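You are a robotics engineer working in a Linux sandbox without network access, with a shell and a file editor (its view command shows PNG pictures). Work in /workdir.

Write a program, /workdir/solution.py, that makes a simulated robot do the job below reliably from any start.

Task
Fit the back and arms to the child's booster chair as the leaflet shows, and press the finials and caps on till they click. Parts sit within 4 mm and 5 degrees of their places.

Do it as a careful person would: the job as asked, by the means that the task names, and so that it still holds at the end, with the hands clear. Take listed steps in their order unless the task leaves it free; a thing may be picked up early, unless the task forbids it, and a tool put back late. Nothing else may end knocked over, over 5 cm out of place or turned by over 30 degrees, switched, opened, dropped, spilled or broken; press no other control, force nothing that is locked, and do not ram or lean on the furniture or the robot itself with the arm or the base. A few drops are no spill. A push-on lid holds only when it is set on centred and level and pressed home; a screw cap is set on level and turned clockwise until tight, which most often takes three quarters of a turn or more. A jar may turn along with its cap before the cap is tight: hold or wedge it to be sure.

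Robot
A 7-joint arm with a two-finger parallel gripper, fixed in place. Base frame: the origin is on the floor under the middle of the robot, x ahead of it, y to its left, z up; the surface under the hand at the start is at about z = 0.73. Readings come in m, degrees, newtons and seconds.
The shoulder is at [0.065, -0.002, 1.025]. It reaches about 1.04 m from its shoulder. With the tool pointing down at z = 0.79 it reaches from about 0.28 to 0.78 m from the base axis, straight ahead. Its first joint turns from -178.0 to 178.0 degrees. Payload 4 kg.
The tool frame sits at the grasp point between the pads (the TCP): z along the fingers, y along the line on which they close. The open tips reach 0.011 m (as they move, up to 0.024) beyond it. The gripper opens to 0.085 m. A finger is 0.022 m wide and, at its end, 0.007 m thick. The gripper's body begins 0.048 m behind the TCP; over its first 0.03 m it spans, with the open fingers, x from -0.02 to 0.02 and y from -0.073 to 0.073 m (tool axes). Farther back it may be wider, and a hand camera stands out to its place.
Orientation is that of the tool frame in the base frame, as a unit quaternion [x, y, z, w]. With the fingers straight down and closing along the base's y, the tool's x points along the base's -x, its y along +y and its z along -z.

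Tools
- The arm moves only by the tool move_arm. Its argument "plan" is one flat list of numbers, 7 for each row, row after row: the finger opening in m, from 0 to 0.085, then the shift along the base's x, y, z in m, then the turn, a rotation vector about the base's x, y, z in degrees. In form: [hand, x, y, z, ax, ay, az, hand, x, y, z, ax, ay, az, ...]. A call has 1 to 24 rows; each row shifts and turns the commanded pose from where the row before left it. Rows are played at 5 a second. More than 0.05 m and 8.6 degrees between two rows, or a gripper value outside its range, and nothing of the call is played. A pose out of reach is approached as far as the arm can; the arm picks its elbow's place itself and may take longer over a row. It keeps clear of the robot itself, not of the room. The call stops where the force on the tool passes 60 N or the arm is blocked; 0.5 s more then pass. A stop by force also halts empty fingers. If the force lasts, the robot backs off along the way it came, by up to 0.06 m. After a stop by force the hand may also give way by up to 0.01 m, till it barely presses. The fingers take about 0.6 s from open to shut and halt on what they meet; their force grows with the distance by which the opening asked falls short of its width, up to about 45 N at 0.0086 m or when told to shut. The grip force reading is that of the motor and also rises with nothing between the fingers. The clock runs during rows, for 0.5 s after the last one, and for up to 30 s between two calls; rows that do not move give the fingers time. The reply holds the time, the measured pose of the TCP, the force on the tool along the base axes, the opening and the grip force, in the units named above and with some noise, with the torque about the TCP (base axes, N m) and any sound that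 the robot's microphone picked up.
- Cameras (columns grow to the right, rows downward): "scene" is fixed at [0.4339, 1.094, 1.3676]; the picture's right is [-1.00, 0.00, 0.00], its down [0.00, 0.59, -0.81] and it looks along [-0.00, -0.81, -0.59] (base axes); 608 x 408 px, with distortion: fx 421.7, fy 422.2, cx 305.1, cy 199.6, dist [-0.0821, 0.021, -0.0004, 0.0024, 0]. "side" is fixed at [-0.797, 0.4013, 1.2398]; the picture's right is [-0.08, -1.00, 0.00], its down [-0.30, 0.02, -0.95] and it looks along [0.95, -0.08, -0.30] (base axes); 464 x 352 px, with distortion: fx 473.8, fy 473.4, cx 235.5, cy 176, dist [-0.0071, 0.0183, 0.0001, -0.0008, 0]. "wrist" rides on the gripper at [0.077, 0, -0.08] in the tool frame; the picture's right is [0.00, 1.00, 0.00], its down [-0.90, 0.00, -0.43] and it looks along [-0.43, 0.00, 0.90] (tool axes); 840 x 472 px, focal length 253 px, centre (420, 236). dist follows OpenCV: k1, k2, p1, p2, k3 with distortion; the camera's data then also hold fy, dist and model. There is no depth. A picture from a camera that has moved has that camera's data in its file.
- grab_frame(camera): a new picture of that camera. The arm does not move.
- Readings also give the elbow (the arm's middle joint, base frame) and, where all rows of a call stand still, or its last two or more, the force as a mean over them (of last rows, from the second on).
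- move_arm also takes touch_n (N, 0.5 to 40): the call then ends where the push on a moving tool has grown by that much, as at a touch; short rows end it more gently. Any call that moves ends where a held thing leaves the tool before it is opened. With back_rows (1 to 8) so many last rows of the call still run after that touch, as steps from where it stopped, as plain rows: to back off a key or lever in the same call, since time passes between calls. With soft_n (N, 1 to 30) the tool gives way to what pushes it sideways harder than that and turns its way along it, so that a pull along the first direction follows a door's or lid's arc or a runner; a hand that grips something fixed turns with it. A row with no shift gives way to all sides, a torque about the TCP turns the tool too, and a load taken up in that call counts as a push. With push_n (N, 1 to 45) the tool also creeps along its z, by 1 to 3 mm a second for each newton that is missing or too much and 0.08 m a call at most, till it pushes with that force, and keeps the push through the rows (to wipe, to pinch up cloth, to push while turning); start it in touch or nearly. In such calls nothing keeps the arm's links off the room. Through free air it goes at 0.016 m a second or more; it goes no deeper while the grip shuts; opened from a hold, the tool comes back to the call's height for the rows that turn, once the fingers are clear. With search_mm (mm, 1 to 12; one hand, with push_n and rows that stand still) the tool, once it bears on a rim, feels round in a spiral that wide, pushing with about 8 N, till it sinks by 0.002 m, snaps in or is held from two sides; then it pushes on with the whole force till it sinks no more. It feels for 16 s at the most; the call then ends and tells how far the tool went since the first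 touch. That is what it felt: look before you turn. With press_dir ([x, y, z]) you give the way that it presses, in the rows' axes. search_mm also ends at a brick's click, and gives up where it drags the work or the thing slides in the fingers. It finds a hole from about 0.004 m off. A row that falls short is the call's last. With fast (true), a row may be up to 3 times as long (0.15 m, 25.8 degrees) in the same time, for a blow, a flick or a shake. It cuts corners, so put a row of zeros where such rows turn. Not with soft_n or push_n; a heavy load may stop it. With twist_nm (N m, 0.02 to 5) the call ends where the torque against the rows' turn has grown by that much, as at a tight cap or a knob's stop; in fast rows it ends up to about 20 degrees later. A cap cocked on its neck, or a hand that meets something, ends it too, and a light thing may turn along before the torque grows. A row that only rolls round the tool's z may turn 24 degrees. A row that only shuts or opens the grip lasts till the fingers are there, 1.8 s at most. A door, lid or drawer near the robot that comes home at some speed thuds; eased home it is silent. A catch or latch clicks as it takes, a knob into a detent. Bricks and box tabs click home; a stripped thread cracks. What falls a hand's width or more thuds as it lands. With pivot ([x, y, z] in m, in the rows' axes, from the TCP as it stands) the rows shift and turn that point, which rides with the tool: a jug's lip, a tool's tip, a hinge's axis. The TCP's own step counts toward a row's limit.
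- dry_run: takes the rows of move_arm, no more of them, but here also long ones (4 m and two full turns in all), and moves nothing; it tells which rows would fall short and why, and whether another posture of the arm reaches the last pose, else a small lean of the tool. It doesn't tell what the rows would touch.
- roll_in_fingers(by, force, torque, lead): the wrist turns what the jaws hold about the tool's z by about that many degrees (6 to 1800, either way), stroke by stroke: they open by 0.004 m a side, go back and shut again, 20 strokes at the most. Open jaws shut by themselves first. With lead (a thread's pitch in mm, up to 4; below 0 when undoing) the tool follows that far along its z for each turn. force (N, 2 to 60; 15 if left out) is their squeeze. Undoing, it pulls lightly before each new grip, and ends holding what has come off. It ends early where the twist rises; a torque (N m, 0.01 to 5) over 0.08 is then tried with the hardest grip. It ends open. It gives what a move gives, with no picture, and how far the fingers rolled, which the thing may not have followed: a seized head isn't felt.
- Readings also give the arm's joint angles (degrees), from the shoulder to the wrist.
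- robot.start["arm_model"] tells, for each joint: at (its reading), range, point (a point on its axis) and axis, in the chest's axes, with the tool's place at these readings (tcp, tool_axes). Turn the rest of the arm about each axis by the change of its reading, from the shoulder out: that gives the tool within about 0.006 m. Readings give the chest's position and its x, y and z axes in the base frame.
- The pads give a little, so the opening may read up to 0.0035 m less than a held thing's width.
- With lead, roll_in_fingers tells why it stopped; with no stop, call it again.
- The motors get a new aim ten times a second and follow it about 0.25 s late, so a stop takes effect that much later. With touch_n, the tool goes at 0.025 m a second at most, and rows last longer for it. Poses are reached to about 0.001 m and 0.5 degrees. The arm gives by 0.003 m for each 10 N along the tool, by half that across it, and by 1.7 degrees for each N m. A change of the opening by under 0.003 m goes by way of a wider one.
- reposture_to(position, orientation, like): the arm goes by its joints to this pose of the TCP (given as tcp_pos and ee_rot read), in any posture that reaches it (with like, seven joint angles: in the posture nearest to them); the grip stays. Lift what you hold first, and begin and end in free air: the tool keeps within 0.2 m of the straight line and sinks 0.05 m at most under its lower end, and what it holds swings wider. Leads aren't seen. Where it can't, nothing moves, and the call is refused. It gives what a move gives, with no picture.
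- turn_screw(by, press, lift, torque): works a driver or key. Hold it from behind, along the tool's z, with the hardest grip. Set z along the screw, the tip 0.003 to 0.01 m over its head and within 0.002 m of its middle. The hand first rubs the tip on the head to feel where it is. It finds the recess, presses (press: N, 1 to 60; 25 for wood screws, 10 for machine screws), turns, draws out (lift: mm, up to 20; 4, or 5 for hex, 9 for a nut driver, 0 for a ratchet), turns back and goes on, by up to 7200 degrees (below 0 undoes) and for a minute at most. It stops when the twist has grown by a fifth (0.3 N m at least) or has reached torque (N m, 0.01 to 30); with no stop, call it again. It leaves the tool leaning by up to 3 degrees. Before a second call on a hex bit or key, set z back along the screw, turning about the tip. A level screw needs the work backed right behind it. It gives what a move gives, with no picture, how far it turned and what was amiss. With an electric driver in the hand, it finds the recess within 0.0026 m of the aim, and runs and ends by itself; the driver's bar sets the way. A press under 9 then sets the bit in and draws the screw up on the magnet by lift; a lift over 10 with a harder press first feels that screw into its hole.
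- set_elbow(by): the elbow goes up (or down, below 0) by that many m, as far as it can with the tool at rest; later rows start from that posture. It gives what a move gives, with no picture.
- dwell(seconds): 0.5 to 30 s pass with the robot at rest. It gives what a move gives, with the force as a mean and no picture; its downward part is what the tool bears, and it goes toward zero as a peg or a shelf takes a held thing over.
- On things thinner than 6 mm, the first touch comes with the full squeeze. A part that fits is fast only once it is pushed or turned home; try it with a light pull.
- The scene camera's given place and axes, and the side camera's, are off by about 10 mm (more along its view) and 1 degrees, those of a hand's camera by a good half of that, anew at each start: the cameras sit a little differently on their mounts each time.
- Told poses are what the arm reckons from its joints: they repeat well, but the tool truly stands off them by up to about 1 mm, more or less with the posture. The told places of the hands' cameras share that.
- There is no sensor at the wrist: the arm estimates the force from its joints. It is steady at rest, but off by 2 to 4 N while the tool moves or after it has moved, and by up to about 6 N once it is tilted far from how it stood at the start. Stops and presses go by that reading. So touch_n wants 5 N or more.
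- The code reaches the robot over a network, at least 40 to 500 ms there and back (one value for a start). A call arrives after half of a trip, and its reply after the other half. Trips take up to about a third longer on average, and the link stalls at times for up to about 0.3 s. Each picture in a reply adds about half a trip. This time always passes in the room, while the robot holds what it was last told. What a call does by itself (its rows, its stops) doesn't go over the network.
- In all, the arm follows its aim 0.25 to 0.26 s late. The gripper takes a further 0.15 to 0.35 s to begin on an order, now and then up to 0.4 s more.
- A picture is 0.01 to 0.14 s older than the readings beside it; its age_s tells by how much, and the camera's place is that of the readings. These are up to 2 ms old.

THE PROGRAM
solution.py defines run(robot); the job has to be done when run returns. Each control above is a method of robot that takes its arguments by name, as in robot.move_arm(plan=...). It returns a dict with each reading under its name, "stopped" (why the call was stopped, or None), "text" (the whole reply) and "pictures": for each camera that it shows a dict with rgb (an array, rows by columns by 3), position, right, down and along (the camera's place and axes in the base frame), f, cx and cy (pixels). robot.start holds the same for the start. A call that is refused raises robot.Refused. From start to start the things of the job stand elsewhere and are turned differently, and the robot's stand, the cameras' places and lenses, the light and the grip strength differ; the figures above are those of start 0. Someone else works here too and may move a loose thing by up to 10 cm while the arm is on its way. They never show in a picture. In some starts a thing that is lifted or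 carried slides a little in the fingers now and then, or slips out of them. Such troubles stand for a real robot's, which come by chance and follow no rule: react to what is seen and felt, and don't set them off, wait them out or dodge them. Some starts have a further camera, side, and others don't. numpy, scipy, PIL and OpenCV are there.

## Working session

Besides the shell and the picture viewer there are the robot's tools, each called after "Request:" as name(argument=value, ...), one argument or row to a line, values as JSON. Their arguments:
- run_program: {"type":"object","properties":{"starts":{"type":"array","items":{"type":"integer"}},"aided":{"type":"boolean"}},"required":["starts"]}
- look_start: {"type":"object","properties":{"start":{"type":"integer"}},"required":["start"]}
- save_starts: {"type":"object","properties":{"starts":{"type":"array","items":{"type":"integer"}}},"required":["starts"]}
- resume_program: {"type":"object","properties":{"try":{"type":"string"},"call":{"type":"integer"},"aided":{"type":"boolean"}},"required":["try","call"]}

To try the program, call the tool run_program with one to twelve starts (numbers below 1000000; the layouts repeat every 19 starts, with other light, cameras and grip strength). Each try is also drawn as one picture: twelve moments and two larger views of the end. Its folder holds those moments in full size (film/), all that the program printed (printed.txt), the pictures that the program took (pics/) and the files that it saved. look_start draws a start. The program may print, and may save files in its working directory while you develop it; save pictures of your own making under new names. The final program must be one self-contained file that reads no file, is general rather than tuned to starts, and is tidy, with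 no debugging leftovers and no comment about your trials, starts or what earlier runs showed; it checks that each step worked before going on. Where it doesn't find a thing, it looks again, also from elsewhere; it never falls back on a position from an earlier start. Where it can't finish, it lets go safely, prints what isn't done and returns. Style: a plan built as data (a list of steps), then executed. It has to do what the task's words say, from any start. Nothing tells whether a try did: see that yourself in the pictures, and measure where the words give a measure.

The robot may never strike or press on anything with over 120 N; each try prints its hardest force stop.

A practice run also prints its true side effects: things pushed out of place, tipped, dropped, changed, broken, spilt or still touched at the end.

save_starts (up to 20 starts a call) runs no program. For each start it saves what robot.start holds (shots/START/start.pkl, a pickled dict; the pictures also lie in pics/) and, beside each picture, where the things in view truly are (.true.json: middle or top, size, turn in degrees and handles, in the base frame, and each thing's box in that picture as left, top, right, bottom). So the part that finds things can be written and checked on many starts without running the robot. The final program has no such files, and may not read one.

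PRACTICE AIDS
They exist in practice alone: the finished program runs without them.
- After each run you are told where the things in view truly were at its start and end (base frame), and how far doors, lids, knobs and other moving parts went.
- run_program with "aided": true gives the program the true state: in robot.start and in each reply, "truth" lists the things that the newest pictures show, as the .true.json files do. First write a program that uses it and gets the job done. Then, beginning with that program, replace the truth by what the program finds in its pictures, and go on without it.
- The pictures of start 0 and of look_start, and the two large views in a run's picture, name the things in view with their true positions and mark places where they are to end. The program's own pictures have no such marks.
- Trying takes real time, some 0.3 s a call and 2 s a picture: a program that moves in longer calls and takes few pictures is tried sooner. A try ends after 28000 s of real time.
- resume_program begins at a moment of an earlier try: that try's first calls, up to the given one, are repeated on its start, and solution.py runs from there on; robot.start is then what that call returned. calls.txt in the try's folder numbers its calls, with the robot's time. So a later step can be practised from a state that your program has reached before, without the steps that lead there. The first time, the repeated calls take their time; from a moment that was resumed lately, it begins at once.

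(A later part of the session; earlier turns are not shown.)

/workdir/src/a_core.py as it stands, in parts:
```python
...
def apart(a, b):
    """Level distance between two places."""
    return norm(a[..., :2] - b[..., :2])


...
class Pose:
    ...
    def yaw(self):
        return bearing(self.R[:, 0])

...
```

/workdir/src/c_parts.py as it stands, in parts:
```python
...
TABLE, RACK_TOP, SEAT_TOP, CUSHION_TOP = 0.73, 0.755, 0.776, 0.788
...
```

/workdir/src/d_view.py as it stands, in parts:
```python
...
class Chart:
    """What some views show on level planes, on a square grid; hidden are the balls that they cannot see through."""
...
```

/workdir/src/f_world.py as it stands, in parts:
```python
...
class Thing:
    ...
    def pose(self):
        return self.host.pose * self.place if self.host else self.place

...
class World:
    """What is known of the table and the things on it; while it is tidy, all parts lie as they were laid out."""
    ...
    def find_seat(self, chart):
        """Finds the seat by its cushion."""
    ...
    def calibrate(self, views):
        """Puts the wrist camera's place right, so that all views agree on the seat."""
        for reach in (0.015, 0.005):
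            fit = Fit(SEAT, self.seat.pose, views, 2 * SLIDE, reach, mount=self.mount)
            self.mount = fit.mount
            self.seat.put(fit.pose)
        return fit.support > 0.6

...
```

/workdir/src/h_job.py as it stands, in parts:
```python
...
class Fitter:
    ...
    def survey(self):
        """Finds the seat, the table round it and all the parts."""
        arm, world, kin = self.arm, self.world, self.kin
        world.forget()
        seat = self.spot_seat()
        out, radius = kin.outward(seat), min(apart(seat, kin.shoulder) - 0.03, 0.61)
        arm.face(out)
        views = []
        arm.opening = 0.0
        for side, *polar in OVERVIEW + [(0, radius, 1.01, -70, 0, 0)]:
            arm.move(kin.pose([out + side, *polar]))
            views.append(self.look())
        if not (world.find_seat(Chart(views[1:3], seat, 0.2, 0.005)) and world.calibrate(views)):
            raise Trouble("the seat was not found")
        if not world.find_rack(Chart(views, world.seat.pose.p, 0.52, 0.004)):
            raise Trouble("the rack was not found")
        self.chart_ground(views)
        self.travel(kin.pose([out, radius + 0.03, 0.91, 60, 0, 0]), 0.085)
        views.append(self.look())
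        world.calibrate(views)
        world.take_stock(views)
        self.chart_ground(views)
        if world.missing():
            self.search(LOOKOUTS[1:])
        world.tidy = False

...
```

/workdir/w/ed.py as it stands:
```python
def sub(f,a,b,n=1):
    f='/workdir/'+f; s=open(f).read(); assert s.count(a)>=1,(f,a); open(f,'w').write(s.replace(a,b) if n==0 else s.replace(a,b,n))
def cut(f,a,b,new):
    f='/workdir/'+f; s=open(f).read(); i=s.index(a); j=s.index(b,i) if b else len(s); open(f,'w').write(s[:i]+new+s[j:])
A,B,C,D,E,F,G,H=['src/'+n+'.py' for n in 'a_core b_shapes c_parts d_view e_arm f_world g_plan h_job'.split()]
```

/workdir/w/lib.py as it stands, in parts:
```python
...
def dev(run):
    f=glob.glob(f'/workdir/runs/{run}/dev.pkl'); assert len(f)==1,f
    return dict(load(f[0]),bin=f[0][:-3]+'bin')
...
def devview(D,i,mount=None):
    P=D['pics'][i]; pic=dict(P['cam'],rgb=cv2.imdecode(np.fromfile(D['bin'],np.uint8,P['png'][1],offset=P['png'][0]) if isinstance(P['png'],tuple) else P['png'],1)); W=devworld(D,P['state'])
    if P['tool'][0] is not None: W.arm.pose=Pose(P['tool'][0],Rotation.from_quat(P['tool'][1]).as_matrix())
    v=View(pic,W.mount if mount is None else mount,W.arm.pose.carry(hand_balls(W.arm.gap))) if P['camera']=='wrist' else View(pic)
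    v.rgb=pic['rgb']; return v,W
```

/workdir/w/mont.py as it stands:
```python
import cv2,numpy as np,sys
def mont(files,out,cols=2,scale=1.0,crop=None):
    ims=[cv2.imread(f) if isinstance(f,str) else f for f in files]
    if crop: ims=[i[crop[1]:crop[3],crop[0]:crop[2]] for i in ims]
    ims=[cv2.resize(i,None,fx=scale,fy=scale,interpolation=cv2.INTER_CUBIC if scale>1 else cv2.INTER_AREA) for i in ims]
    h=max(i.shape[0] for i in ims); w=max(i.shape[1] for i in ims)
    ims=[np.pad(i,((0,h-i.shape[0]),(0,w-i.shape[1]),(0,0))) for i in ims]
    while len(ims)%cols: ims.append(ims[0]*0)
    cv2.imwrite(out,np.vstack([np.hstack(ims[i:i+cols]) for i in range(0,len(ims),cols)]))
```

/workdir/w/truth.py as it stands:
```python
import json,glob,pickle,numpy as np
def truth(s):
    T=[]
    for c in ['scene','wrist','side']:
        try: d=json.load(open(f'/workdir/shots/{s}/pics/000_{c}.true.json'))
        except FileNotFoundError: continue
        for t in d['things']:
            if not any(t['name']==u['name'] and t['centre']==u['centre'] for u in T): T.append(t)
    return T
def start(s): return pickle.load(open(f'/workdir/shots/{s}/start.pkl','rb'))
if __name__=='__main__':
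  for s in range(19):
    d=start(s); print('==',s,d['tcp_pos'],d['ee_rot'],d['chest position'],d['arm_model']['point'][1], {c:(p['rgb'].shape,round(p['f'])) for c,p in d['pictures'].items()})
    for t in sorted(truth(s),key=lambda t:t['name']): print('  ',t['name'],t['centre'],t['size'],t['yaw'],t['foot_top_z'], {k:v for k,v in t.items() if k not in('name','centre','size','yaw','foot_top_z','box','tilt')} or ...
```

```bash
cd /workdir/w; cat > t14.py <<'E'
from lib import *
import time
runs=sorted(glob.glob('/workdir/runs/*/dev.pkl'))
seen=set()
for f in runs[::-1]:
    r=f.split('/')[-2]; s=int(r.split('start')[1])
    if s in seen or len(seen)>=45: continue
    try:
        D=dev(r); idx=[j for j in range(len(D['pics'])) if D['pics'][j]['camera']=='wrist'][1:6]
        if D['pics'][idx[0]]['state']['things'] or len(idx)<5: continue
        def views(): return [devview(D,j,np.zeros(6))[0] for j in idx]
        views()
    except Exception as e: continue
    seen.add(s)
    T=[t for t in truth(s%19) if 'seat' in t['name'] or 'chair' in t['name']]
    V=views(); c=np.mean([v.pose.p for v in V],0)
    st=[P['state'] for P in D['pics'] if P['state']['things']]
    near=st[0]['things'][0][1] if st else np.array([0.401,0.404,SEAT_TOP])
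    near=near+[0.02,-0.02,0]
    out=[]
    for ii in ([1,2],[0,1,2,3,4],[0,3]):
        V=views(); W=World()
        ok=W.find_seat(Chart([V[i] for i in ii],near,0.2,0.005)) and W.calibrate(V)
        out.append((int(ok),int(W.seat.pose.yaw.round()),int(1000*apart(W.seat.pose.p,near-[0.02,-0.02,0]))))
    print(r,out,(W.mount[:3]*1000).round(),flush=True)
E
timeout 500 python t14.py
```

```text
063_start283 [(1, -171, 0), (1, -171, 0), (1, -171, 0)] [-1.  5. -3.]
063_start282 [(1, -47, 0), (1, -47, 0), (1, -47, 0)] [-2. -3. -2.]
063_start281 [(1, -139, 0), (1, -139, 0), (1, -139, 0)] [5. 8. 7.]
063_start280 [(0, 0, 569), (1, -44, 0), (1, -44, 0)] [ 5. -4. 18.]
063_start279 [(1, 47, 0), (1, 47, 0), (1, 47, 0)] [-2. -2.  8.]
063_start278 [(1, -121, 0), (1, -121, 0), (1, -121, 0)] [-2. -6.  6.]
063_start277 [(1, -45, 0), (1, -45, 0), (1, -45, 0)] [  0.   0. -13.]
063_start276 [(1, -43, 0), (1, -43, 0), (1, -43, 0)] [ 3. -1. -3.]
062_start275 [(1, -43, 0), (1, -43, 0), (1, -43, 0)] [ 4. -1. -2.]
062_start274 [(1, -45, 0), (1, -45, 0), (1, -45, 0)] [ 1. -2. -2.]
062_start273 [(1, -91, 0), (1, -91, 0), (1, -91, 0)] [ 4. -3.  3.]
062_start272 [(1, -137, 0), (1, -137, 0), (1, -137, 0)] [ 1.  2. -9.]
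062_start271 [(1, -124, 0), (1, -124, 0), (1, -124, 0)] [-1.  0.  9.]
062_start270 [(1, -45, 0), (1, -45, 0), (1, -45, 0)] [-0. -3.  5.]
062_start269 [(1, -46, 0), (1, -46, 0), (1, -46, 0)] [ -6.   4. -11.]
062_start268 [(1, -45, 0), (1, -45, 0), (1, -45, 0)] [-0. -5. 12.]
061_start264 [(1, -171, 0), (1, -171, 0), (1, -171, 0)] [  8.  -1. -15.]
061_start263 [(1, -47, 0), (1, -47, 0), (1, -47, 0)] [-1.  6. 11.]
057_start266 [(1, -40, 0), (1, -40, 0), (1, -40, 0)] [ 1.  0. -3.]
057_start258 [(1, -45, 0), (1, -45, 0), (1, -45, 0)] [-0. -0.  4.]
052_start257 [(1, -43, 0), (1, -43, 0), (1, -43, 0)] [-4.  3. -5.]
052_start256 [(1, -43, 0), (1, -43, 0), (1, -43, 0)] [-6.  2.  4.]
052_start255 [(1, -45, 0), (1, -45, 0), (1, -45, 0)] [-1. -0.  5.]
052_start254 [(1, -91, 0), (1, -91, 0), (1, -91, 0)] [ 2. -1.  3.]
052_start253 [(1, -137, 0), (1, -137, 0), (1, -137, 0)] [-1. -3. -3.]
052_start252 [(1, -124, 0), (1, -124, 0), (1, -124, 0)] [ 2. -3. -8.]
052_start251 [(1, -45, 0), (1, -45, 0), (1, -45, 0)] [ 0. -1. -3.]
052_start250 [(1, -46, 0), (1, -46, 0), (1, -46, 0)] [-2.  0.  4.]
051_start249 [(1, -45, 0), (1, -45, 0), (1, -45, 0)] [ 2. -2. -4.]
051_start248 [(1, -136, 0), (1, -136, 0), (1, -136, 0)] [5. 1. 2.]
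051_start247 [(1, -40, 0), (1, -40, 0), (1, -40, 0)] [ 3. -4.  1.]
051_start246 [(1, -44, 0), (1, -44, 0), (1, -44, 0)] [-3.  0. -3.]
051_start245 [(1, -171, 0), (1, -171, 0), (1, -171, 0)] [ 1. -1.  1.]
051_start244 [(1, -47, 0), (1, -47, 0), (1, -47, 0)] [-2. -4.  4.]
051_start243 [(1, -139, 0), (1, -139, 0), (1, -139, 0)] [ 2. -4. -5.]
051_start242 [(1, -44, 0), (1, -44, 0), (1, -44, 0)] [ -1.   1. -13.]
051_start241 [(1, 47, 0), (1, 47, 0), (1, 47, 0)] [-0.  3.  3.]
049_start239 [(1, -45, 0), (1, -45, 0), (1, -45, 0)] [ 2. -2. -1.]
046_start230 [(1, -45, 0), (1, -45, 0), (1, -45, 0)] [-2.  3. -2.]
046_start229 [(1, -136, 0), (1, -136, 0), (1, -136, 0)] [ 2.  3. -3.]
046_start228 [(1, -40, 0), (1, -40, 0), (1, -40, 0)] [ -3.   2. -10.]
046_start227 [(1, -44, 0), (1, -44, 0), (1, -44, 0)] [ 2. -1. 10.]
046_start226 [(1, -171, 0), (1, -171, 0), (1, -171, 0)] [-2.  4. 10.]
046_start225 [(1, -47, 0), (1, -47, 0), (1, -47, 0)] [-2. -1. -9.]
046_start224 [(1, -139, 0), (1, -139, 0), (1, -139, 0)] [-0. -1.  1.]
```

```bash
cd /workdir/w; python - <<'E'
from ed import *
sub(H,"""        if not (world.find_seat(Chart(views[1:3], seat, 0.2, 0.005)) and world.calibrate(views)):
""","""        charts = (Chart(some, seat, 0.2, 0.005) for some in (views, views[::3], views[1:3]))
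        if not (any(map(world.find_seat, charts)) and world.calibrate(views)):
""")
E
cat ../src/g_plan.py; tail -30 ../runs/063_start277/dev.txt | cut -c1-200; cat t3.py
```

```text
# --------------------------------------------------------------------------- choosing grasps and ways

TIP_GAP = 0.0015
TIPPED, SWEEP = 51, 0.1
DETOURS = np.array([(reach * np.sin(a), reach * np.cos(a), rise) for rise in (0, 0.025, 0.06, 0.1, 0.15, 0.2, 0.26)
                    for reach, count in ((0, 1), (0.05, 8), (0.12, 8), (0.22, 8))
                    for a in np.arange(count) * np.pi / 4])[1:]


# A way to move a thing: where it lands, the tool in its axes before and after the fingers shut, and what it lands in.
Choice = namedtuple("Choice", "cost thing target grasp hold grip host", defaults=[None] * 6)
NO_WAY = Choice(np.inf)


def cheapest(choices):
    return min(choices, key=lambda choice: choice.cost, default=NO_WAY)


def sight_lines(tools, point):
    """The directions from the hand's camera to the point at these tool poses, in the tool's axes."""
    return unit(np.einsum("...ij,...i->...j", tools.R, point - tools.p) - CAMERA)


def sweep(tools):
    """The level shift toward the lower finger by which a rolled hand tips a bar over."""
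    across = tools.R[..., 1]
    return SWEEP * unit(across * [1, 1, 0] * -across[..., 2:])


class Planner:
    """Weighs ways to handle things; with unrest it varies its grasps, so as not to repeat one that has failed."""

    def __init__(self, world, kin):
        self.world, self.kin, self.unrest, self.chance = world, kin, 0.0, np.random.default_rng(0)

    def strain(self, poses, rise):
        """How awkward these tool poses are for the arm, also when raised; infinite if out of reach."""
        slack = np.minimum(self.kin.slack(poses), self.kin.slack(poses.raised(rise)))
        strain = 3 * (1 - np.minimum(slack, 1)) ** 2 + (self.kin.joints(poses)[6] / 130) ** 2 + 9 * (1 + poses.R[..., 2, 2])
        return np.where(slack > 0, strain, np.inf)

    def cost(self, poses, opening, rise, ignoring=(), wanted=True):
        """The strain, and how tight it is for the open hand on its way down to these poses."""
        cost, body = np.where(wanted, self.strain(poses, rise), np.inf), hand_balls(opening)
        body, fine = body[body[:, 2] < fingertip(opening) - 0.01], np.isfinite(cost)
        if fine.any():
            stops = (poses[fine].raised(dz) for dz in (0, 0.02, 0.04, 0.065))
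            gaps = np.min([self.world.clearance(self.kin.carry(stop, body), ignoring) for stop in stops], axis=0)
            cost[fine] += np.where(gaps > 0.002, (np.maximum(0.01 - gaps, 0) / 0.003) ** 2, np.inf)
        return cost + self.unrest * (self.chance.random(cost.shape) - 0.5)

    def over_floor(self, poses, grip):
        """These tool poses, lifted till the fingertips clear what is under them."""
        half = grip.opening / 2 + 0.005
        tips = [[x, y, fingertip(grip.width), 0] for x in (-0.011, 0.011) for y in (-half, half)]
        tips = poses.carry(np.array(tips))[..., :3]
        lift = np.maximum((self.world.floor(tips) + TIP_GAP - tips[..., 2]).max(-1), 0)
        return poses.shifted(lift[..., None] * (UP - poses.R[..., 2, 1:2] * poses.R[..., 1]))

    def picks(self, thing, rough=False):
        """The ways to take the thing as it lies: for each grip, their costs and the tool in the thing's axes."""
        if isinstance(thing.host, Arm):
            grip, holds = thing.host.held_by, gather([thing.place.inverse()])
            return [(grip, np.zeros(1), holds, holds)] if rough or not grip.rough else []
        grips = [grip for grip in thing.kind.grips if rough or not grip.rough]
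        picks = [pick for grip in grips for pick in self.picks_by(grip, thing)]
        if rough and not picks:
            return [pick for grip in grips for pick in self.picks_by(grip.narrowed(), thing)]
        return picks

    def picks_by(self, grip, thing):
        aimed = thing.pose * thing.kind.spins[None] * grip.grasps[:, None]
        poses, slope = self.over_floor(aimed, grip), abs(aimed.R[..., 2, :])
        corner = [0.011, 0 if thing.kind.round else -grip.width / 2, fingertip(grip.width) - grip.depth]
        bite = slope @ corner - (poses.p - aimed.p)[..., 2]
        costs = self.cost(poses, grip.opening, 0.05, wanted=(bite > 0.002) & (slope[..., 1] < 0.51))
        costs += grip.costs[:, None] + 40 * slope[..., 1] ** 2
        ways = np.nonzero(costs.min(1) < np.inf)[0]
        if len(ways):
            best = ways, costs[ways].argmin(1)
            holds = (thing.kind.spins[best[1]] * grip.holds[ways]).shifted((poses.p - aimed.p)[best] @ thing.pose.R)
            yield grip, costs[best], thing.pose.inverse() * poses[best], holds

    def choose(self, thing, picks, target, rise):
        """The best of the picks for setting the thing down at the target, with its foot in the camera's sight."""
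        choices, spins = [], thing.kind.spins
        foot = target(np.vstack([thing.kind.balls[:4, :3] + 0.029 * UP, 0.009 * heading(np.arange(0, 360, 45))]))
        hiders = self.world.hiders(thing, self.world.seat) + [0, 0, 0, 0.002]
        for grip, costs, grasps, holds in picks:
            poses = target * spins[None] * holds[:, None]
            lifted = self.over_floor(poses, grip)
            level = (abs(poses.R[..., 2, 1]) < 0.27) & (norm(lifted.p - poses.p) < 0.006)
            costs = costs[:, None] + self.cost(lifted, grip.opening, rise, [thing], level) + 40 * poses.R[..., 2, 1] ** 2
            if target.lean < 45:
                _, down, along = np.moveaxis(sight_lines(poses, target.p) @ CAMERA_AXES, -1, 0)
                costs += 20 * (down < -0.75 * along)
            for at in zip(*np.nonzero(costs < costs.min() + 8)):
                costs[at] += 8 * behind(hiders, poses[at](CAMERA), foot).mean()
            way, spin = np.unravel_index(costs.argmin(), costs.shape)
            choices.append(Choice(costs.min(), thing, target * spins[spin], grasps[way], holds[way], grip))
        return cheapest(choices)

    def direct(self, thing, target):
        """The best way to bring the thing straight to its place on the chair."""
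        return self.choose(thing, self.picks(thing), target, thing.kind.stages[0])

    def pressing(self, thing):
        """The best pose of the shut fingers on top of the thing."""
        top = at_height(thing.middle, thing.pose(thing.kind.solids[0].top)[2])
        yaw, pitch = (v.ravel() for v in np.meshgrid(np.arange(-150, 151, 30), (0, 10, 20)))
        R = hand(self.kin.outward(top) + yaw, pitch)
        tools = Pose(top - fingertip(0.0) * R[..., 2], R)
        return tools[self.cost(tools, 0.0, 0.03, [thing]).argmin()]

    def free_spots(self, thing, rest):
        """Poses with room round them at which the thing may lie, the handiest first."""
        yaws = range(0, 360, 30) if rest.period else (0,)
        side, radius, yaw = (v.ravel() for v in np.meshgrid(np.arange(-60, 61, 3), np.arange(0.38, 0.69, 0.025), yaws))
        side = side + self.kin.outward(self.world.seat.pose.p)
        middle = rest.pose(thing.kind.middle) * [1, 1, 0]
        spots = Pose.flat(at_height(self.kin.shoulder, TABLE) + radius[:, None] * heading(side), side + yaw)
        poses = spots * rest.pose.shifted(-middle)
        room = self.world.room(poses.carry(thing.kind.balls), [thing])
        costs = apart(spots.p, thing.middle) / 0.1 + (0.04 - room) / 0.005 + abs(radius - 0.55) / 0.1
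        order = [i for i in np.argsort(costs) if room[i] > 0.012]
        while order:
            yield poses[order[0]]
            order = [i for i in order if apart(spots.p[i], spots.p[order[0]]) > 0.05 or yaw[i] != yaw[order[0]]]

    def parking(self, thing, picks, target):
        """The best way to set the thing down in the rack or on the table so that it can go on from there to the target."""
        if not picks:
            return NO_WAY
        choices, before, rack, balls = [], (thing.pose, thing.host), self.world.rack, thing.kind.balls
        holes = [pose for host, pose in self.world.free_holes(thing.kind, exact=True)
                 if host is rack and self.world.gaps(pose.carry(balls), np.ones(len(balls)), [thing, rack]) > 0.005]
        for host, spots in [(rack, holes)] + [(None, self.free_spots(thing, rest)) for rest in thing.kind.rests[:2]]:
            tried = 0
            for spot in islice(spots, 300):
                choice = self.choose(thing, picks, spot, thing.kind.stages[0] if host else 0.03)
                if choice.cost < np.inf:
                    thing.put(spot, host)
                    onward = self.direct(thing, target).cost
                    thing.put(*before)
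                    choices.append(choice._replace(cost=choice.cost + min(onward, 40) + tried / 4, host=host))
                    tried += 1
                    if tried > min(4 * cheapest(choices).cost - 8, 30):
                        break
        return cheapest(choices)

    def tipping(self, thing):
        """The best way to hold a bar that lies rolled over on one edge, with room to tip it onto the next side."""
        picks, choices = self.picks(thing, rough=True) if thing.roll else [], []
        edge = Rest(None, 360, rolled(thing.kind.solids[0], thing.roll - np.sign(thing.roll) * TIPPED)) if picks else None
        for spot in islice(self.free_spots(thing, edge), 300) if picks else ():
            for grip, costs, grasps, holds in picks:
                tools, narrow = spot * holds, grip.narrowed()
                shifts = np.outer([0, 0.5, 1], sweep(tools[0]))
                room = self.world.room(spot.shifted(shifts).carry(thing.kind.balls).reshape(-1, 4), [thing])
                wanted = (room > 0.012) & (norm(self.over_floor(tools, narrow).p - tools.p) < 0.002)
                costs = costs + np.max([self.cost(tools.shifted(shift), narrow.opening, 0.03, [thing], wanted)
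                                        for shift in shifts], axis=0) + (0.04 - room) / 0.005
                choices.append(Choice(costs.min(), thing, spot, grasps[costs.argmin()], holds[costs.argmin()], grip))
        return cheapest(choices)

    def access(self, thing):
        """The cost of taking the part if no other loose part were there."""
        with self.world.imagining(less=[t for t in self.world.spare() if t is not thing]):
            return min((costs.min() for _, costs, *_ in self.picks(thing, rough=True)), default=np.inf)

    def blocker(self, thing):
        """A loose part that keeps the hand from the thing; None if moving parts would not help."""
        others = [t for t in self.world.spare() if t is not thing]
        others.sort(key=lambda t: t.distance(thing.balls[:, :3]).min())
        for count in range(min(len(others), 8) + 1):
            with self.world.imagining(less=others[:count]):
                if self.picks(thing, rough=True):
                    return others[count - 1] if count else None
        return None

    def viewpoints(self, point):
        """Tool poses from which the camera sees the point from all sides, each as near as there is room for."""
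        body, hidden = hand_balls(0.0), self.world.hiders() * [1, 1, 1, 0.9]
        hidden = hidden[norm(hidden[:, :3] - point) > hidden[:, 3] + 0.005]
        body_off_camera = body[norm(body[:, :3] - CAMERA) > body[:, 3] + 0.02] + [0, 0, 0, 0.008]
        grid = np.meshgrid((0.17, 0.23, 0.3), (42, 55, 68), range(-120, 121, 30), (0, 20, 40))
        far, steep, yaw, pitch = (v.ravel() for v in grid)
        level, height = far * np.cos(np.radians(steep)), far * np.sin(np.radians(steep))
        out, poses = self.kin.outward(point), []
        for side in out + np.array([180, 120, 60, 0, -60, -120]):
            eyes = point + np.outer(level, heading(side)) + np.outer(height, UP)
            tools = Pose(eyes, hand(out + yaw, pitch)) * Pose(-CAMERA)
            rays = sight_lines(tools, point)
            right, down, along = (rays @ CAMERA_AXES).T
            costs = self.strain(tools, 0.0) + far / 0.02 + steep / 6 + (1 - along) * 6
            wanted = (abs(right) < 1.2 * along) & (abs(down) < 0.7 * along) & np.isfinite(costs)
            wanted &= ~behind(body_off_camera, CAMERA, CAMERA + rays) & ~behind(hidden, point, eyes)
            wanted[wanted] = self.world.clearance(self.kin.carry(tools[wanted], body)) > 0.025
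            if wanted.any():
                poses.append(tools[np.where(wanted, costs, np.inf).argmin()])
        return poses

    def free_way(self, thing, shifts, fixed):
        """How many of these shifts a thing has room for; the seat needn't mind loose parts, apart from the fixed ones."""
        world, balls = self.world, thing.balls
        movable = [t for t in world.spare() if thing is world.seat and t.host is None and t not in fixed]
        if thing is world.seat:
            balls = np.pad(thing.pose(PLANK.rim) * [1, 1, 0] + (TABLE + 0.008) * UP, ((0, 0), (0, 1)))
        balls, ground = balls + np.pad(shifts, ((0, 0), (0, 1)))[:, None], world.ground
        inland = np.minimum(ground.chart.read(ground.edge, balls) + 0.016, ground.chart.read(ground.clutter, balls))
        room = world.gaps(balls, inland, [thing, *world.guests(thing), *movable])
        return np.cumprod(room >= min(room[0] - 0.002, 0.035 if thing.kind is ARMREST else 0.006)).sum()

    def shoves(self, thing, length, wanted=lambda way: True, fixed=()):
        """The ways to push or drag a thing that lies flat on the table by this length, or as far as there is room."""
        world, frame = self.world, thing.level
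        if thing.host or abs(frame.local(thing.balls[:, :3])[:, 2]).max() > 0.03:
            return
        for hook in thing.kind.hooks:
            start = self.cost(frame * hook.tools, hook.opening, 0.05, [thing]) + hook.risk
            if start.min() == np.inf or (hook.handle and not world.standing_at(frame * hook.handle)):
                continue
            tools, start, ways = frame * hook.tools[start < np.inf], start[start < np.inf], heading(frame.yaw + hook.ways)
            for way in filter(wanted, ways):
                shifts = np.outer(np.arange(0, length + 0.005, 0.005), way)
                shifts = shifts[:self.free_way(thing, shifts, fixed)]
                poses = Pose.flat(shifts, 0 * shifts[:, 0])[:, None] * tools[None]
                costs = np.maximum.accumulate(self.cost(poses, hook.opening, 0.05, [thing, *world.guests(thing)]))
                costs = np.maximum(costs, start) + (0 if hook.handle else 50 * (1 - way @ ways[0]))
                step, tool = np.unravel_index((costs - np.arange(len(shifts))[:, None]).argmin(), costs.shape)
                if step > 1:
                    grasp = thing.pose.inverse() * tools[tool]
                    yield Choice(costs[step, tool], thing, thing.pose.shifted(shifts[step]), grasp, grip=hook)

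    def drawing(self, thing, length):
        """The best way to bring the thing this much nearer to the robot, or as much as there is room for."""
        inward = unit((self.kin.shoulder - thing.pose.p) * [1, 1, 0])
        return cheapest(choice._replace(cost=choice.cost + abs(length - (choice.target.p - thing.pose.p) @ inward) / 0.005)
                        for choice in self.shoves(thing, 1.05 * length, lambda way: way @ inward > 0.6))

    def freeing(self, thing):
        """The best way to shift the part, or the seat beside it, so that the hand can get at the part."""
        world, choices = self.world, []
        away = thing.middle - world.seat.pose.p
        for choice in [*self.shoves(thing, 0.07), *self.shoves(world.seat, 0.08, lambda way: way @ away < 0.05, [thing])]:
            before = choice.thing.pose
            choice.thing.put(choice.target)
            choices.append(choice._replace(cost=choice.cost + self.access(thing) + self.too_far() / 0.01))
            choice.thing.put(before)
        return cheapest(choices)

    def trail(self, target):
        """The seat halfway to this pose and at it."""
        return [Thing(SEAT, Pose(p, target.R)) for p in np.linspace(self.world.seat.pose.p, target.p, 3)[1:]]

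    def in_way(self, target):
        """A loose part that the seat would run into on its way to this pose, or None."""
        seats = [self.world.seat, *self.trail(target)]
        for thing in self.world.spare():
            now, *later = ((seat.distance(thing.balls[:, :3]) - thing.balls[:, 3]).min() for seat in seats)
            if thing.host is None and min(later) < min(now - 0.002, 0.015):
                return thing
        return None

    def too_far(self):
        """How much nearer the seat has to be for the arm to reach all its places."""
        seat = self.world.seat.pose
        places = [(kind, place) for kind, place in CHAIR if not self.world.standing_at(seat * place)]
        for length in np.arange(0, 0.25, 0.005):
            nearer = seat.shifted(-length * heading(self.kin.outward(seat.p)))
            tools = [(nearer * place * kind.spins[None] * kind.grips[0].holds[:, None], kind.stages[0])
                     for kind, place in places]
            if all(self.kin.slack(poses.raised(rise))[(poses.R[..., 2, 2] < -0.93)].max() > 0.15 for poses, rise in tools):
                return length
        return 0.0


class Route:
    """The quickest clear way for the hand (body, as balls) from start to goal, by up to two detour points.

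    Its legs are straight in polar poses; rows are shorter where it is tight."""

    def __init__(self, world, kin, start, goal, body, ignoring=()):
        self.world, self.kin, self.body, self.ignoring = world, kin, body, ignoring
        self.ends = gather([start, goal])
        self.gaps = world.clearance(kin.carry(self.ends, body), ignoring)
        self.least = min(0.0, *kin.slack(self.ends)) - 0.01
        first, last = kin.polar(start), kin.polar(goal)
        for self.margin in (0.016, 0.007):
            for stops in self.ways(first, last):
                legs = [self.leg(a, b) for a, b in zip(stops, stops[1:])]
                if all(legs):
                    self.rows = [pose for leg in legs for pose in leg + leg[-1:]][:-1]
                    return
        raise NoWay("there is no clear way")

    def ways(self, first, last):
        """The stops of ways that look clear at a few places, the quickest first."""
        yield [first, last]
        a, b = self.detours(first), self.detours(last)
        out, home = (self.length(end, vias) + 1.5 * (np.arange(len(vias)) > 0) for end, vias in ((first, a), (last, b)))
        lengths = (out[:, None] + self.length(a[:, None], b[None]) + home).ravel()
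        order = np.argsort(lengths)
        order = order[self.kin.slack(self.kin.pose((a[:, None] + b[None]).reshape(-1, 6)[order] / 2)) > self.least]
        for batch in range(0, min(len(order), 6000), 150):
            pairs = np.column_stack(np.unravel_index(order[batch:batch + 150], (len(a), len(b))))
            for i, j in pairs[self.looks_clear(a[pairs[:, 0]], b[pairs[:, 1]])]:
                yield [first, *(vias[k] for vias, k in ((a, i), (b, j)) if k > 0), last]

    def detours(self, end):
        """One end of the way and the points round it; the hand may come upright there, and leans out where it must."""
        kin, vias = self.kin, end + np.pad(DETOURS * [np.degrees(1 / end[1]), 1, 1], ((0, 0), (0, 3)))
        if norm(end[4:]) > 24:
            vias = np.vstack([vias, vias * [1, 1, 1, 1, 0, 0]])
        for _ in range(4):
            vias[norm(kin.wrist(kin.pose(vias))) > kin.upper + kin.fore - 0.015, 4:] += 7 * heading(end[3])[:2]
        return np.vstack([end, vias[self.looks_clear(np.tile(end, (len(vias), 1)), vias)]])

    def looks_clear(self, a, b):
        left = np.arange(len(a))
        for share in (0.5, 0.2, 0.8, 1.0, 0.35, 0.65, 0.1, 0.9):
            if len(left):
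                left = left[self.room(a[left] + share * (b[left] - a[left])) >= 0]
        return left

    def room(self, polars):
        """The clearance at these poses; below zero where it is less than is wanted there."""
        poses = self.kin.pose(polars)
        wanted = np.minimum(self.margin, (self.gaps - 0.002 + 0.15 * norm(poses.p[:, None] - self.ends.p)).min(1))
        clear = self.world.clearance(self.kin.carry(poses, self.body), self.ignoring)
        return np.where((clear >= wanted) & (self.kin.slack(poses) > self.least), np.maximum(clear, 0), -1)

    @staticmethod
    def length(a, b):
        """How many rows a leg takes at full speed."""
        d, radius = b - a, (a[..., 1] + b[..., 1]) / 2
        shift = np.hypot(np.radians(d[..., 0]) * radius, norm(d[..., 1:3]))
        return np.maximum(shift / 0.046, np.hypot(d[..., 0] + d[..., 3], norm(d[..., 4:])) / 8.0)

    def leg(self, a, b):
        rows = self.length(a, b)
        shares = np.linspace(0, 1, int(5 * rows) + 2)
        clear = self.room(a + np.outer(shares, b - a))
        if clear.min() < 0:
            return None
        pace = np.cumsum(np.r_[0, np.maximum(1, 0.025 / np.maximum(clear[1:], 0.006))]) * shares[1] * rows
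        shares = np.interp(np.linspace(0, pace[-1], int(pace[-1]) + 2)[1:], pace, shares)
        return list(self.kin.pose(a + np.outer(shares, b - a)))


[867 1687.4] == set_down (state 281) cost 33.6 crest rail 2 None
[868 1692.8]   move 23  [0.6269 0.7964] [96 29  0  0] F [2.8, -1.2, -0.6] T [0.24, 0.38, 0.19] gap 34.1 elb -68
[869 1695.5]   move 9 {'touch_n': 8.0} [0.6269 0.766 ] [96 29  0  0] F [2.3, 0.4, 4.0] T [0.04, 0.28, 0.11] gap 34.1 elb -69 stopped in row 9: TOUCH; the commanded pose now lies on the row's line, as 
[869 1695.5] == let_go (state 282)  None
[870 1696.7]   move 1  [0.6269 0.766 ] [96 29  0  0] F [2.1, -0.3, 3.1] T [0.19, 0.1, 0.09] gap 52.8 elb -69
[871 1697.8]   move 2  [0.6271 0.7963] [96 29  0  0] F [1.1, -1.7, -0.1] T [0.31, 0.07, -0.01] gap 52.8 elb -68
[871 1697.8] == tip (state 283) crest rail
[871 1697.8] == rearrange (state 284) crest rail 
[871 1697.8] == take (state 285) cost 34.6 crest rail 2 None
[872 1703.5]   set_ 0 {'by': 0.15} [0.6267 0.7957] [96 29  0  0] F [0.4, -2.9, 2.2] T [0.46, -0.24, 0.18] gap 52.8 elb -52 out of reach, approached as far as the arm can: row 1
[873 1704.6]   move 2  [0.6504 0.821 ] [97 28 10  0] F [1.2, -1.1, 1.8] T [0.07, -0.18, 0.16] gap 47.6 elb -62
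[874 1704.6] PIC 247 wrist
[874 1704.6]     fit crest rail 1 sup 0.73 ends 0.84 n 125 [-0.6  0.  -1.  -0.   0.2  0. ] lean 90.0
[875 1706.0]   move 1  [0.6515 0.8165] [97 28 10  0] F [0.9, -1.7, -0.1] T [0.35, -0.01, 0.13] gap 47.6 elb -63
[876 1708.8]   move 11 {'touch_n': 9.0} [0.6516 0.7647] [97 28 10  0] F [2.2, -2.8, 2.6] T [0.5, 0.2, 0.07] gap 47.6 elb -63
[877 1708.8] PIC 248 wrist
[877 1708.8]     fit crest rail 1 sup 0.80 ends 0.84 n 90 [ 0.2  0.  -0.1 -0.   0.2  0. ] lean 90.0
[877 1708.8]     fit crest rail 1 sup 0.79 ends 0.84 n 90 [-0.  0. -0.  0.  0.  0.] lean 90.0
[878 1710.9]   move 1  [0.6516 0.7649] [97 28 10  0] F [1.0, -1.7, 2.6] T [0.12, -0.26, 0.12] gap 34.1 elb -62
[879 1712.1]   move 3  [0.6521 0.8049] [97 28 10  0] F [1.9, -1.4, -0.8] T [0.28, 0.2, 0.1] gap 34.1 elb -62
[879 1712.1] == set_down (state 286) cost 34.6 crest rail 2 None
[880 1712.9]   move 1  [0.6514 0.794 ] [97 28 10  0] F [1.7, -3.1, 2.1] T [0.54, 0.18, 0.18] gap 34.1 elb -63
[881 1715.3]   move 9 {'touch_n': 8.0} [0.6517 0.7648] [97 28 10  0] F [2.9, -3.5, 6.9] T [0.38, 0.32, 0.12] gap 34.1 elb -63
[881 1715.3] == let_go (state 287)  None
[882 1717.4]   move 1  [0.6518 0.7649] [97 28 10  0] F [2.1, -1.7, 2.7] T [0.33, 0.12, 0.1] gap 52.8 elb -63
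[883 1718.4]   move 2  [0.6508 0.7917] [97 28 10  0] F [0.1, -1.6, 0.1] T [0.28, -0.14, 0.0] gap 52.8 elb -63
[883 1718.4] !!  fit there is no way to bring the crest rail to its place
[883 1718.4] == give_up (state 288)
[884 1719.2]   move 1  [0.6508 0.7915] [97 28 10  0] F [-0.2, -1.7, 0.6] T [0.32, -0.16, 0.02] gap 52.8 elb -63
[885 1720.8]   move 5  [0.6511 0.8818] [97 28 10  0] F [2.1, -0.5, 0.4] T [0.0, 0.24, 0.16] gap 52.4 elb -61
from lib import *
D=dev('061_start264'); W=devworld(D,D['states'][4]); K=W.kin; P=Planner(W,K); t=W.all(RAIL)[0]
print(t.roll, t.middle, [ (u['name'],u['centre'],u['tilt']) for u in D['pics'][18]['truth'] if 'rail' in u['name']])
c=P.tipping(t); print(c.cost, c.target(RAIL.middle), 'grasp',c.grasp.p, 'hold',c.hold.p)
tool=t.pose*c.grasp; goal=c.target*c.hold
print(np.round(K.polar(tool),3), np.round(K.polar(goal),3), K.slack(tool.raised(.04)), K.slack(goal.raised(.03)))
body=np.vstack([hand_balls(0.034), c.hold.inverse().carry(RAIL.balls)])
print(W.clearance(gather([tool.raised(.04),goal.raised(.03)]).carry(body),[t]))
try: r=Route(W,K,tool.raised(.04),goal.raised(.03),body,[t]); print(len(r.rows))
except NoWay as e: print(e)
g=K.polar(goal.raised(.03))
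for s in np.linspace(0,1,6):
    p=K.pose(g*[1,1,1,1,s,s]+[0,0,0.05*(1-s),0,0,0]); print(round(s,1),np.round(K.joints(p)),round(float(K.slack(p)),2))
```

```bash
cd /workdir; sed -n '140,$p' src/h_job.py
```

```text
    def check(self, host, view, least=0.15, ignoring=()):
        """Puts the place of the seat or the rack right, if it is in sight; gives its pose as this view has it."""
        fit = self.world.fit_host(host, [view], SETTLED, ignoring=ignoring)
        if fit.count < 12:
            return host.pose
        if fit.support < least * (1 if host.kind is SEAT else 0.7):
            raise Trouble(f"the {host.kind.name} is not where it was")
        host.put(Pose.flat(at_height(fit.pose.p, host.pose.p[2]), fit.pose.yaw))
        return fit.pose

    # ---- taking and setting down

    def approach(self, thing, grasp, opening):
        """Brings the open hand over the thing, looks where it is now and comes down to the grasp."""
        arm, world = self.arm, self.world
        tool = thing.pose * grasp
        over = max(max(thing.bounds()[1][2], CUSHION_TOP) + 0.012 + fingertip(opening) - tool.p[2], 0.025)
        self.travel(tool.raised(over), opening)
        view = self.look()
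        if thing.host:
            self.check(thing.host, view, 0.3)
        fit = world.follow(thing, [view])
        if not thing.host and (fit.support < 0.4 or apart(fit.pose(thing.kind.middle), thing.middle) > 0.02):
            raise Trouble(f"the {thing.kind.name} is not where it was")
        thing.put(fit.pose, thing.host)
        tool = fit.pose * grasp
        arm.move(tool.raised(over - 0.004), step=0.01)
        if arm.feel(tool, newtons=9.0, step=0.005) and arm.pose.p[2] > tool.p[2] + 0.003:
            raise Trouble(f"the hand met something on its way to the {thing.kind.name}")
        if thing.kind in BARS and world.has_slid(thing, self.look()):
            raise Trouble(f"the {thing.kind.name} has moved along its length")

    def take(self, choice):
        arm, thing = self.arm, choice.thing
        if thing is self.held:
            return
        thing.unsure = True
        self.approach(thing, choice.grasp, choice.grip.opening)
        arm.grip(0.0)
        if abs(arm.gap - choice.grip.width) > 0.0035:
            raise Trouble(f"the {thing.kind.name} is not between the fingers")
        aimed, self.origin = thing.pose * choice.grasp, Choice(0, thing, thing.pose, host=thing.host)
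        off = np.r_[arm.pose.local(aimed.p), turn_between(arm.pose.R, aimed.R) @ arm.pose.R] * [1, 0, 1, 0, 1, 0]
        thing.put(arm.pose.nudged(off) * choice.hold.inverse(), arm)
        self.hold, self.width, arm.held_by = thing.place, arm.gap, choice.grip
        thing.unsure, self.world.mirages = False, []
        arm.move(arm.aim.raised(0.04), step=0.014)
        if abs(arm.gap - choice.grip.width) > 0.0035:
            arm.feel(arm.aim.raised(-0.04))
            arm.grip(choice.grip.opening)
            raise Trouble(f"the {thing.kind.name} slid in the fingers")

    def let_go(self, pose, host):
        """Opens the fingers and lifts the hand clear of the part, which is then at this pose."""
        arm, held = self.arm, self.held
        held.put(pose, host)
        arm.grip(arm.gap + 0.018)
        arm.rise(max(held.bounds()[1][2] + 0.008 + fingertip(arm.opening) - arm.aim.p[2], 0.03))

    def set_down(self, choice):
        """Sets the held part down on the table, or into a place on its host."""
        thing, host = self.held, choice.host
        tool = choice.target * thing.place.inverse()
        self.travel(tool.raised(thing.kind.stages[0] if host else 0.03))
        if host:
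            place, clicks = host.pose.inverse() * choice.target, self.arm.clicks
            self.lower(host, place)
            self.press(host, place, clicks)
        else:
            self.arm.feel(tool.raised(-0.003))
            self.let_go(choice.target, None)

    def shove(self, choice):
        """Moves a thing over the table, with two fingers hooked behind it or by a handle."""
        arm, thing, hook = self.arm, choice.thing, choice.grip
        shift = choice.target.p - thing.pose.p
        self.approach(thing, choice.grasp, hook.opening)
        start, slack = arm.aim, (0.002 if hook.handle else 0.008) * unit(shift)
        hooked = start.shifted(slack).raised(-hook.sink)
        if hook.handle:
            arm.grip(0.0)
        arm.feel(hooked, hooked.shifted(shift), newtons=35.0, step=0.005)
        thing.put(thing.pose.shifted((arm.pose.p - hooked.p) * [1, 1, 0]))
        arm.feel(Pose(at_height(arm.aim.p - slack, start.p[2] + 0.006 * (not hook.handle)), start.R), newtons=30.0)
        arm.grip(hook.opening)
        arm.rise(0.045)
        self.search()

    def rearrange(self, thing, target, ghosts=()):
        """Moves a part to where it is handier for its way to the target, and clear of the ghosts; False if it can't."""
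        picks = self.planner.picks(thing, rough=True)
        with self.world.imagining(ghosts):
            choice = self.planner.parking(thing, picks, target)
        if choice.cost < np.inf:
            self.take(choice)
            self.set_down(choice)
        elif self.held:
            self.set_down(self.origin)
        elif thing.kind in BARS and (choice := self.planner.drawing(thing, 0.1)).cost < np.inf:
            self.shove(choice)
        else:
            return False
        return True

    def tip(self, thing):
        """Tips a bar that lies rolled over onto its next side, by letting go of it on the move; False if it can't."""
        arm, choice = self.arm, self.planner.tipping(thing)
        if choice.cost == np.inf:
            return False
        self.take(choice)
        tool = choice.target * thing.place.inverse()
        self.travel(tool.raised(0.03))
        arm.feel(tool.raised(-0.002))
        thing.put(choice.target.shifted(sweep(tool) / 3))
        arm.held_by, arm.opening = None, choice.grip.narrowed().opening
        arm.move(arm.aim.shifted(sweep(tool)).raised(0.003), step=0.026)
        arm.rise(0.04)
        self.look_closely(thing)
        return True

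    def unblock(self, thing):
        """Moves another part away from one that the hand can't get at; False if it can't."""
        other, keep_clear = self.planner.blocker(thing), Thing(SEAT, Pose(at_height(thing.middle, SEAT_TOP)))
        return other is not None and self.rearrange(other, self.world.seat.pose * first_place(other.kind), [keep_clear])

    def shift(self, plan):
        """Carries out the shove that plan gives, after clearing the seat's way; False if there is none."""
        for _ in range(8):
            choice = plan()
            if choice.cost == np.inf:
                return False
            thing = self.planner.in_way(choice.target) if choice.thing.kind is SEAT else None
            if thing is None:
                self.shove(choice)
                return True
            ghosts = self.planner.trail(choice.target)
            ghosts += [Thing(kind, choice.target * place) for kind, place in CHAIR if kind not in KNOBS]
            if not self.rearrange(thing, choice.target * first_place(thing.kind), ghosts):
                return False
        return False

    def free(self, thing):
        """Shifts a part that the hand can't get at, or the seat beside it; False if it can't."""
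        planner, seat = self.planner, self.world.seat
        if planner.access(thing) < np.inf:
            return False
        behind_seat = apart(thing.middle, self.kin.shoulder) > apart(seat.pose.p, self.kin.shoulder) + 0.1
        if self.shift(lambda: planner.freeing(thing)):
            return True
        return behind_seat and self.shift(lambda: planner.drawing(seat, 0.06))

    def draw_seat(self):
        """Draws the seat nearer if some of its places are out of reach; False if it is left where it is."""
        length = self.planner.too_far()
        return length > 0 and self.shift(lambda: self.planner.drawing(self.world.seat, length + 0.015))

    def draw_seat_near(self):
        for _ in range(4):
            if not self.draw_seat():
                return

    def lay_out(self):
        """Moves the parts that the hand could not get at once the chair has grown beside them."""
        world, seat = self.world, self.world.seat
        for _ in range(10):
            for thing in [t for t in world.spare() if t.host is None]:
                first = [kind for kind, _ in CHAIR].index(thing.kind)
                ghosts = [Thing(kind, seat.pose * place) for kind, place in CHAIR[:first + thing.kind.round + 1]
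                          if kind is not thing.kind]
                with world.imagining(ghosts, [t for t in world.spare() if t.kind in [kind for kind, _ in CHAIR[:first]]]):
                    handy = any(costs.min() < 9 for _, costs, *_ in self.planner.picks(thing, rough=True))
                if not handy and (self.rearrange(thing, seat.pose * CHAIR[first][1], ghosts) or self.free(thing)):
                    break
            else:
                return

    # ---- fitting

    def tool_for(self, pose):
        """The tool pose that brings the held part to this pose; a round one keeps its spin and a slight lean."""
        held = self.held
        now = self.arm.aim * held.place
        if held.kind.round:
            foot = held.kind.solids[0].z[0] * UP
            R = now.R if now.lean < 1.5 else turn_onto(now.R[:, 2], pose.R[:, 2]) @ now.R
            pose = Pose(pose(foot) - R @ foot, R)
        return pose * held.place.inverse()

    def check_held(self, view, floor, widest, slides):
        """Puts right how the part sits in the fingers: it may have swung by up to widest, or slid down as in slides."""
        held, kind, tool = self.held, self.held.kind, self.arm.pose
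        play = PEG_PLAY if kind in PEGS else KNOB_PLAY if kind in KNOBS else BAR_PLAY
        pads, hiders, swung = tool * Pose(PADS), self.world.hiders(held), turn_between(self.hold.R, held.place.R)[1]
        shade = 1.0 if kind in PEGS else 0.5

        def rated(slide, swing):
            guess = (tool * self.hold.turned(turn([0, swung + swing, 0]), PADS)).raised(-slide)
            doubt = np.maximum(play, [0, 0, 0.0025, 0, 0, 0]) if slide else play
            fit = Fit(kind.in_hand, guess, [view], doubt, 0.003, hiders, floor, frame=pads, shade=shade)
            unlikely = 7 if slide else 3 + abs(swing) / 5 if swing else 0
            return (fit.support - 0.35) * fit.count - unlikely, fit, slide

        swings = [side * swing for swing in SWINGS for side in (1, -1) if swing <= widest and kind not in KNOBS]
        guesses = [rated(slide, 0) for slide in (0, *slides)] + [rated(0, swing) for swing in swings]
        _, fit, slide = max(guesses, key=lambda guess: guess[0])
        if fit.support > 0.25:
            held.put(fit.pose, self.arm)
            self.hold = held.place if slide else self.hold
        if kind in PEGS and held.pose.p[2] > floor + 0.02:
            foot = Fit(Outline(Foot(kind.solids[0])), held.pose, [view], FOOT_PLAY, 0.004, hiders, frame=pads)
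            held.put(foot.pose, self.arm)
        return fit

    def note_slide(self, length):
        self.held.put(self.held.pose.raised(-length), self.arm)
        self.hold, self.width = self.held.place, self.arm.gap

    def sight(self, host, place, widest, slides=(), least=0.15):
        """Looks at the host and the held part; gives the part's target and how high its highest end is over it."""
        if off_walls(self.kin.walls, np.array(self.arm.reply["elbow"])) < 0.14:
            self.arm.raise_elbow()
        view, held = self.look(at_held=True), self.held
        target = self.check(host, view, least) * place
        self.check_held(view, target.p[2] + 0.002, widest, slides)
        points = held.kind.balls[:, :3]
        return target, (held.pose(points) - target(points))[:, 2].max()

    def lower(self, host, place):
        """Brings the held part down into its place on the host, lining it up stage by stage."""
        arm, held, peg = self.arm, self.held, self.held.kind in PEGS
        stages, stage, lowest, pecks = [*held.kind.stages, -0.006, -0.02], 0, len(held.kind.stages) - 1, list(PECKS)
        if held.kind is SPINDLE and not arm.held_by.rough:
            self.note_slide((self.width - arm.gap) / SPINDLE_TAPER)
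        clicks, tilt, may_droop = arm.clicks, arm.aim.R[2, 2], self.origin.target.lean > 45
        target, lift = self.sight(host, place, 60 if may_droop else 8, held.kind.slides, 0.3)
        while pecks:
            aside = turn([0, 0, bearing(arm.aim.R[:, 1]) + 90]) @ [*pecks[0], 0]
            over, under = (self.tool_for(target.shifted(aside).raised(height)) for height in stages[stage:stage + 2])
            if over.R[2, 2] > tilt + 0.25 or self.kin.joints(over)[5] < 8:
                break
            touched = arm.feel(over, over, under, newtons=9.0, step=0.003) or arm.pose.p[2] > under.p[2] + 0.003
            if arm.clicks > clicks and held.kind in KNOBS:
                return
            slid = held.pose.p[2] - target.p[2] - ON_RIM
            if touched and peg and slid > 0.004:
                self.note_slide(slid)
                stage = lowest
            target, lift = self.sight(host, place, 8 if peg and (touched or stage < lowest) else 30)
            if touched and lift < (0.012 if peg or held.kind is ARMREST else 0.005):
                return
            if not touched and stage <= lowest and lift < stages[stage + 1] + 0.005:
                stage += 1
                continue
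            stage, pecks = min(stage, lowest), pecks[1:]
            lifted = [held.pose.raised(0.003)] if peg else []
            lifted += [target.raised(lift + 0.003), target.raised(max(stages[stage], lift + 0.003))]
            arm.feel(*map(self.tool_for, lifted), newtons=15.0)
            target, lift = self.sight(host, place, 8)
        arm.feel(self.tool_for(target.raised(stages[0])), newtons=15.0)
        raise Trouble(f"the {held.kind.name} does not go into its place")

    def press(self, host, place, clicks):
        """Presses the held part home and lets go; a knob that has not clicked by then is pressed with the shut fingers."""
        arm, thing = self.arm, self.held
        for newtons in (10.0, 18.0):
            arm.feel(arm.aim.raised(-0.006), newtons=newtons, step=0.002)
            if thing.kind not in KNOBS or arm.clicks > clicks:
                return self.let_go(host.pose * place, host)
        self.let_go(host.pose * place, host)
        self.push_home(thing)

    def push_home(self, thing):
        """Presses a part that sits at its place with the shut fingers."""
        arm, tool, clicks = self.arm, self.planner.pressing(thing), self.arm.clicks
        thing.unsure = True
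        self.travel(tool.raised(0.025), 0.0)
        arm.feel(tool.raised(-0.025), newtons=35.0 if thing.kind in KNOBS else 12.0)
        arm.rise(tool.p[2] + 0.03 - arm.aim.p[2])
        clicked_before = clicks > sum(t.fitted for t in self.world.things if t.kind in KNOBS)
        if thing.kind in KNOBS and arm.clicks == clicks and not clicked_before:
            raise Trouble(f"the {thing.kind.name} did not click")

    def sits(self, thing, views, least):
        """Whether the views show the part within the allowed bounds of its place on the seat."""
        seat = self.world.fit_host(self.world.seat, views, SETTLED, ignoring=[thing]).pose
        fit, target = self.world.fit(thing, views, SEATED if len(views) == 1 else FALLEN, 0.004, 0.5), seat * thing.place
        off = norm(fit.pose(thing.kind.middle) - target(thing.kind.middle))
        return fit.score > least and off < 0.004 and fit.pose.lean < (4 if thing.kind.round else 7)

    def verify(self, thing):
        """Checks that the part sits in its place, from more sides if one look leaves that open."""
        views, thing.unsure = [self.look()], True
        self.check(self.world.seat, views[0], ignoring=[thing])
        if not self.sits(thing, views, 0.6):
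            views += self.views_from(self.planner.viewpoints(thing.middle)[:4])
            if not self.sits(thing, views, 0.42):
                raise Trouble(f"the {thing.kind.name} does not sit in its place")
        thing.fitted, thing.unsure = True, False

    def fetch(self, kind, place):
        """Takes a part of this kind so that it can be brought to its place; one that is out of the rack goes first."""
        world, planner = self.world, self.planner
        for limit in range(20, 80, 10):
            target = world.seat.pose * place
            spare = sorted(world.spare(kind), key=lambda t: apart(t.middle, self.kin.shoulder))
            for things in [[self.held]] if self.held else [[t for t in spare if t.host is not world.rack], spare]:
                choice = cheapest(planner.direct(thing, target) for thing in things)
                if choice.cost < limit:
                    self.take(choice)
                    return choice._replace(host=world.seat)
                if things and not self.held and self.draw_seat():
                    break
                if any(self.tip(t) or self.rearrange(t, target) for t in things):
                    break
                if any(self.unblock(t) or self.free(t) for t in things):
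                    break
            else:
                break
        raise Trouble(f"there is no way to bring the {kind.name} to its place" if spare else f"no {kind.name} was found")

    def fit(self, kind, place):
        """Fits a part of this kind at its place on the seat."""
        seat = self.world.seat
        thing = self.world.standing_at(seat.pose * place)
        if thing and thing.kind is kind and thing.host is seat:
            thing.put(seat.pose * place, seat)
            self.push_home(thing)
        else:
            choice = self.fetch(kind, place)
            thing = choice.thing
            self.set_down(choice)
        self.verify(thing)

    def finish(self):
        """Lifts the hand clear and checks all parts once more."""
        world = self.world
        views = self.views_from(self.kin.pose(np.add(OVERVIEW[::-1], [self.kin.outward(world.seat.pose.p), 0, 0, 0, 0, 0])))
        if not views:
            raise Trouble("there is no way to a place to look from")
        for thing in world.guests(world.seat):
            fit = world.fit(thing, views, SEATED, 0.004, 0.5)
            if fit.score < 0.35 and fit.count > 150:
                raise Trouble(f"the {thing.kind.name} at {thing.place.p[0] / MM:.0f} mm is not seen in its place")

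    # ---- after trouble

    def back_off(self):
        """Lifts the hand out of the work; unless it still holds a part, it opens first."""
        arm, held = self.arm, self.held
        if not arm.held_by:
            arm.grip(arm.opening or min(arm.gap + 0.018, 0.085))
        if held and not arm.held_by:
            self.world.lost_at, held.unsure = held.middle, True
            held.put(self.origin.target, self.origin.host)
        rises = [rise for rise in (0.0, 0.03, 0.06, 0.09) if not rise or self.kin.slack(arm.aim.raised(rise)) > 0]
        arm.rise(rises[-1])

    def recover(self):
        """Takes stock anew; a bar or a knob is set down, as the camera can't always tell how the fingers hold it."""
        self.back_off()
        if self.held and self.held.kind in BARS:
            with suppress(NoWay):
                self.set_down(self.origin)
        if not self.world.tidy:
            self.search()
        if (held := self.held) and held.kind in KNOBS:
            with suppress(NoWay):
                self.rearrange(held, self.world.seat.pose * first_place(held.kind))
                self.look_closely(held)

    def give_up(self):
        """Puts a held part back and lifts the hand."""
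        with suppress(Trouble, ValueError, self.robot.Refused):
            self.back_off()
            if self.held:
                self.set_down(self.origin._replace(host=None))


Step = namedtuple("Step", "words action arguments", defaults=[()])
PLAN = [Step("find the parts", Fitter.survey),
        Step("draw the seat within reach", Fitter.draw_seat_near),
        Step("lay the parts out within reach", Fitter.lay_out),
        *[Step(f"fit the {kind.name} at {place.p[0] / MM:.0f} mm", Fitter.fit, (kind, place)) for kind, place in CHAIR],
        Step("look the chair over", Fitter.finish)]
TRIES = 8


def attempt(fitter, step):
    """Carries out a step, taking stock anew after each failure; False if it can't be done."""
    for count in range(TRIES):
        try:
            fitter.planner.unrest = 2.0 * count
            if count:
                fitter.recover()
            step.action(fitter, *step.arguments)
            return True
        except (Trouble, ValueError, fitter.robot.Refused) as trouble:
            print(f"Trying to {step.words}: {trouble}.")
    return False


def run(robot):
    fitter = Fitter(robot)
    for done, step in enumerate(PLAN):
        if not attempt(fitter, step):
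            fitter.give_up()
            print("Not done:", "; ".join(left.words for left in PLAN[done:]))
            return
    print("The chair is put together.")
```

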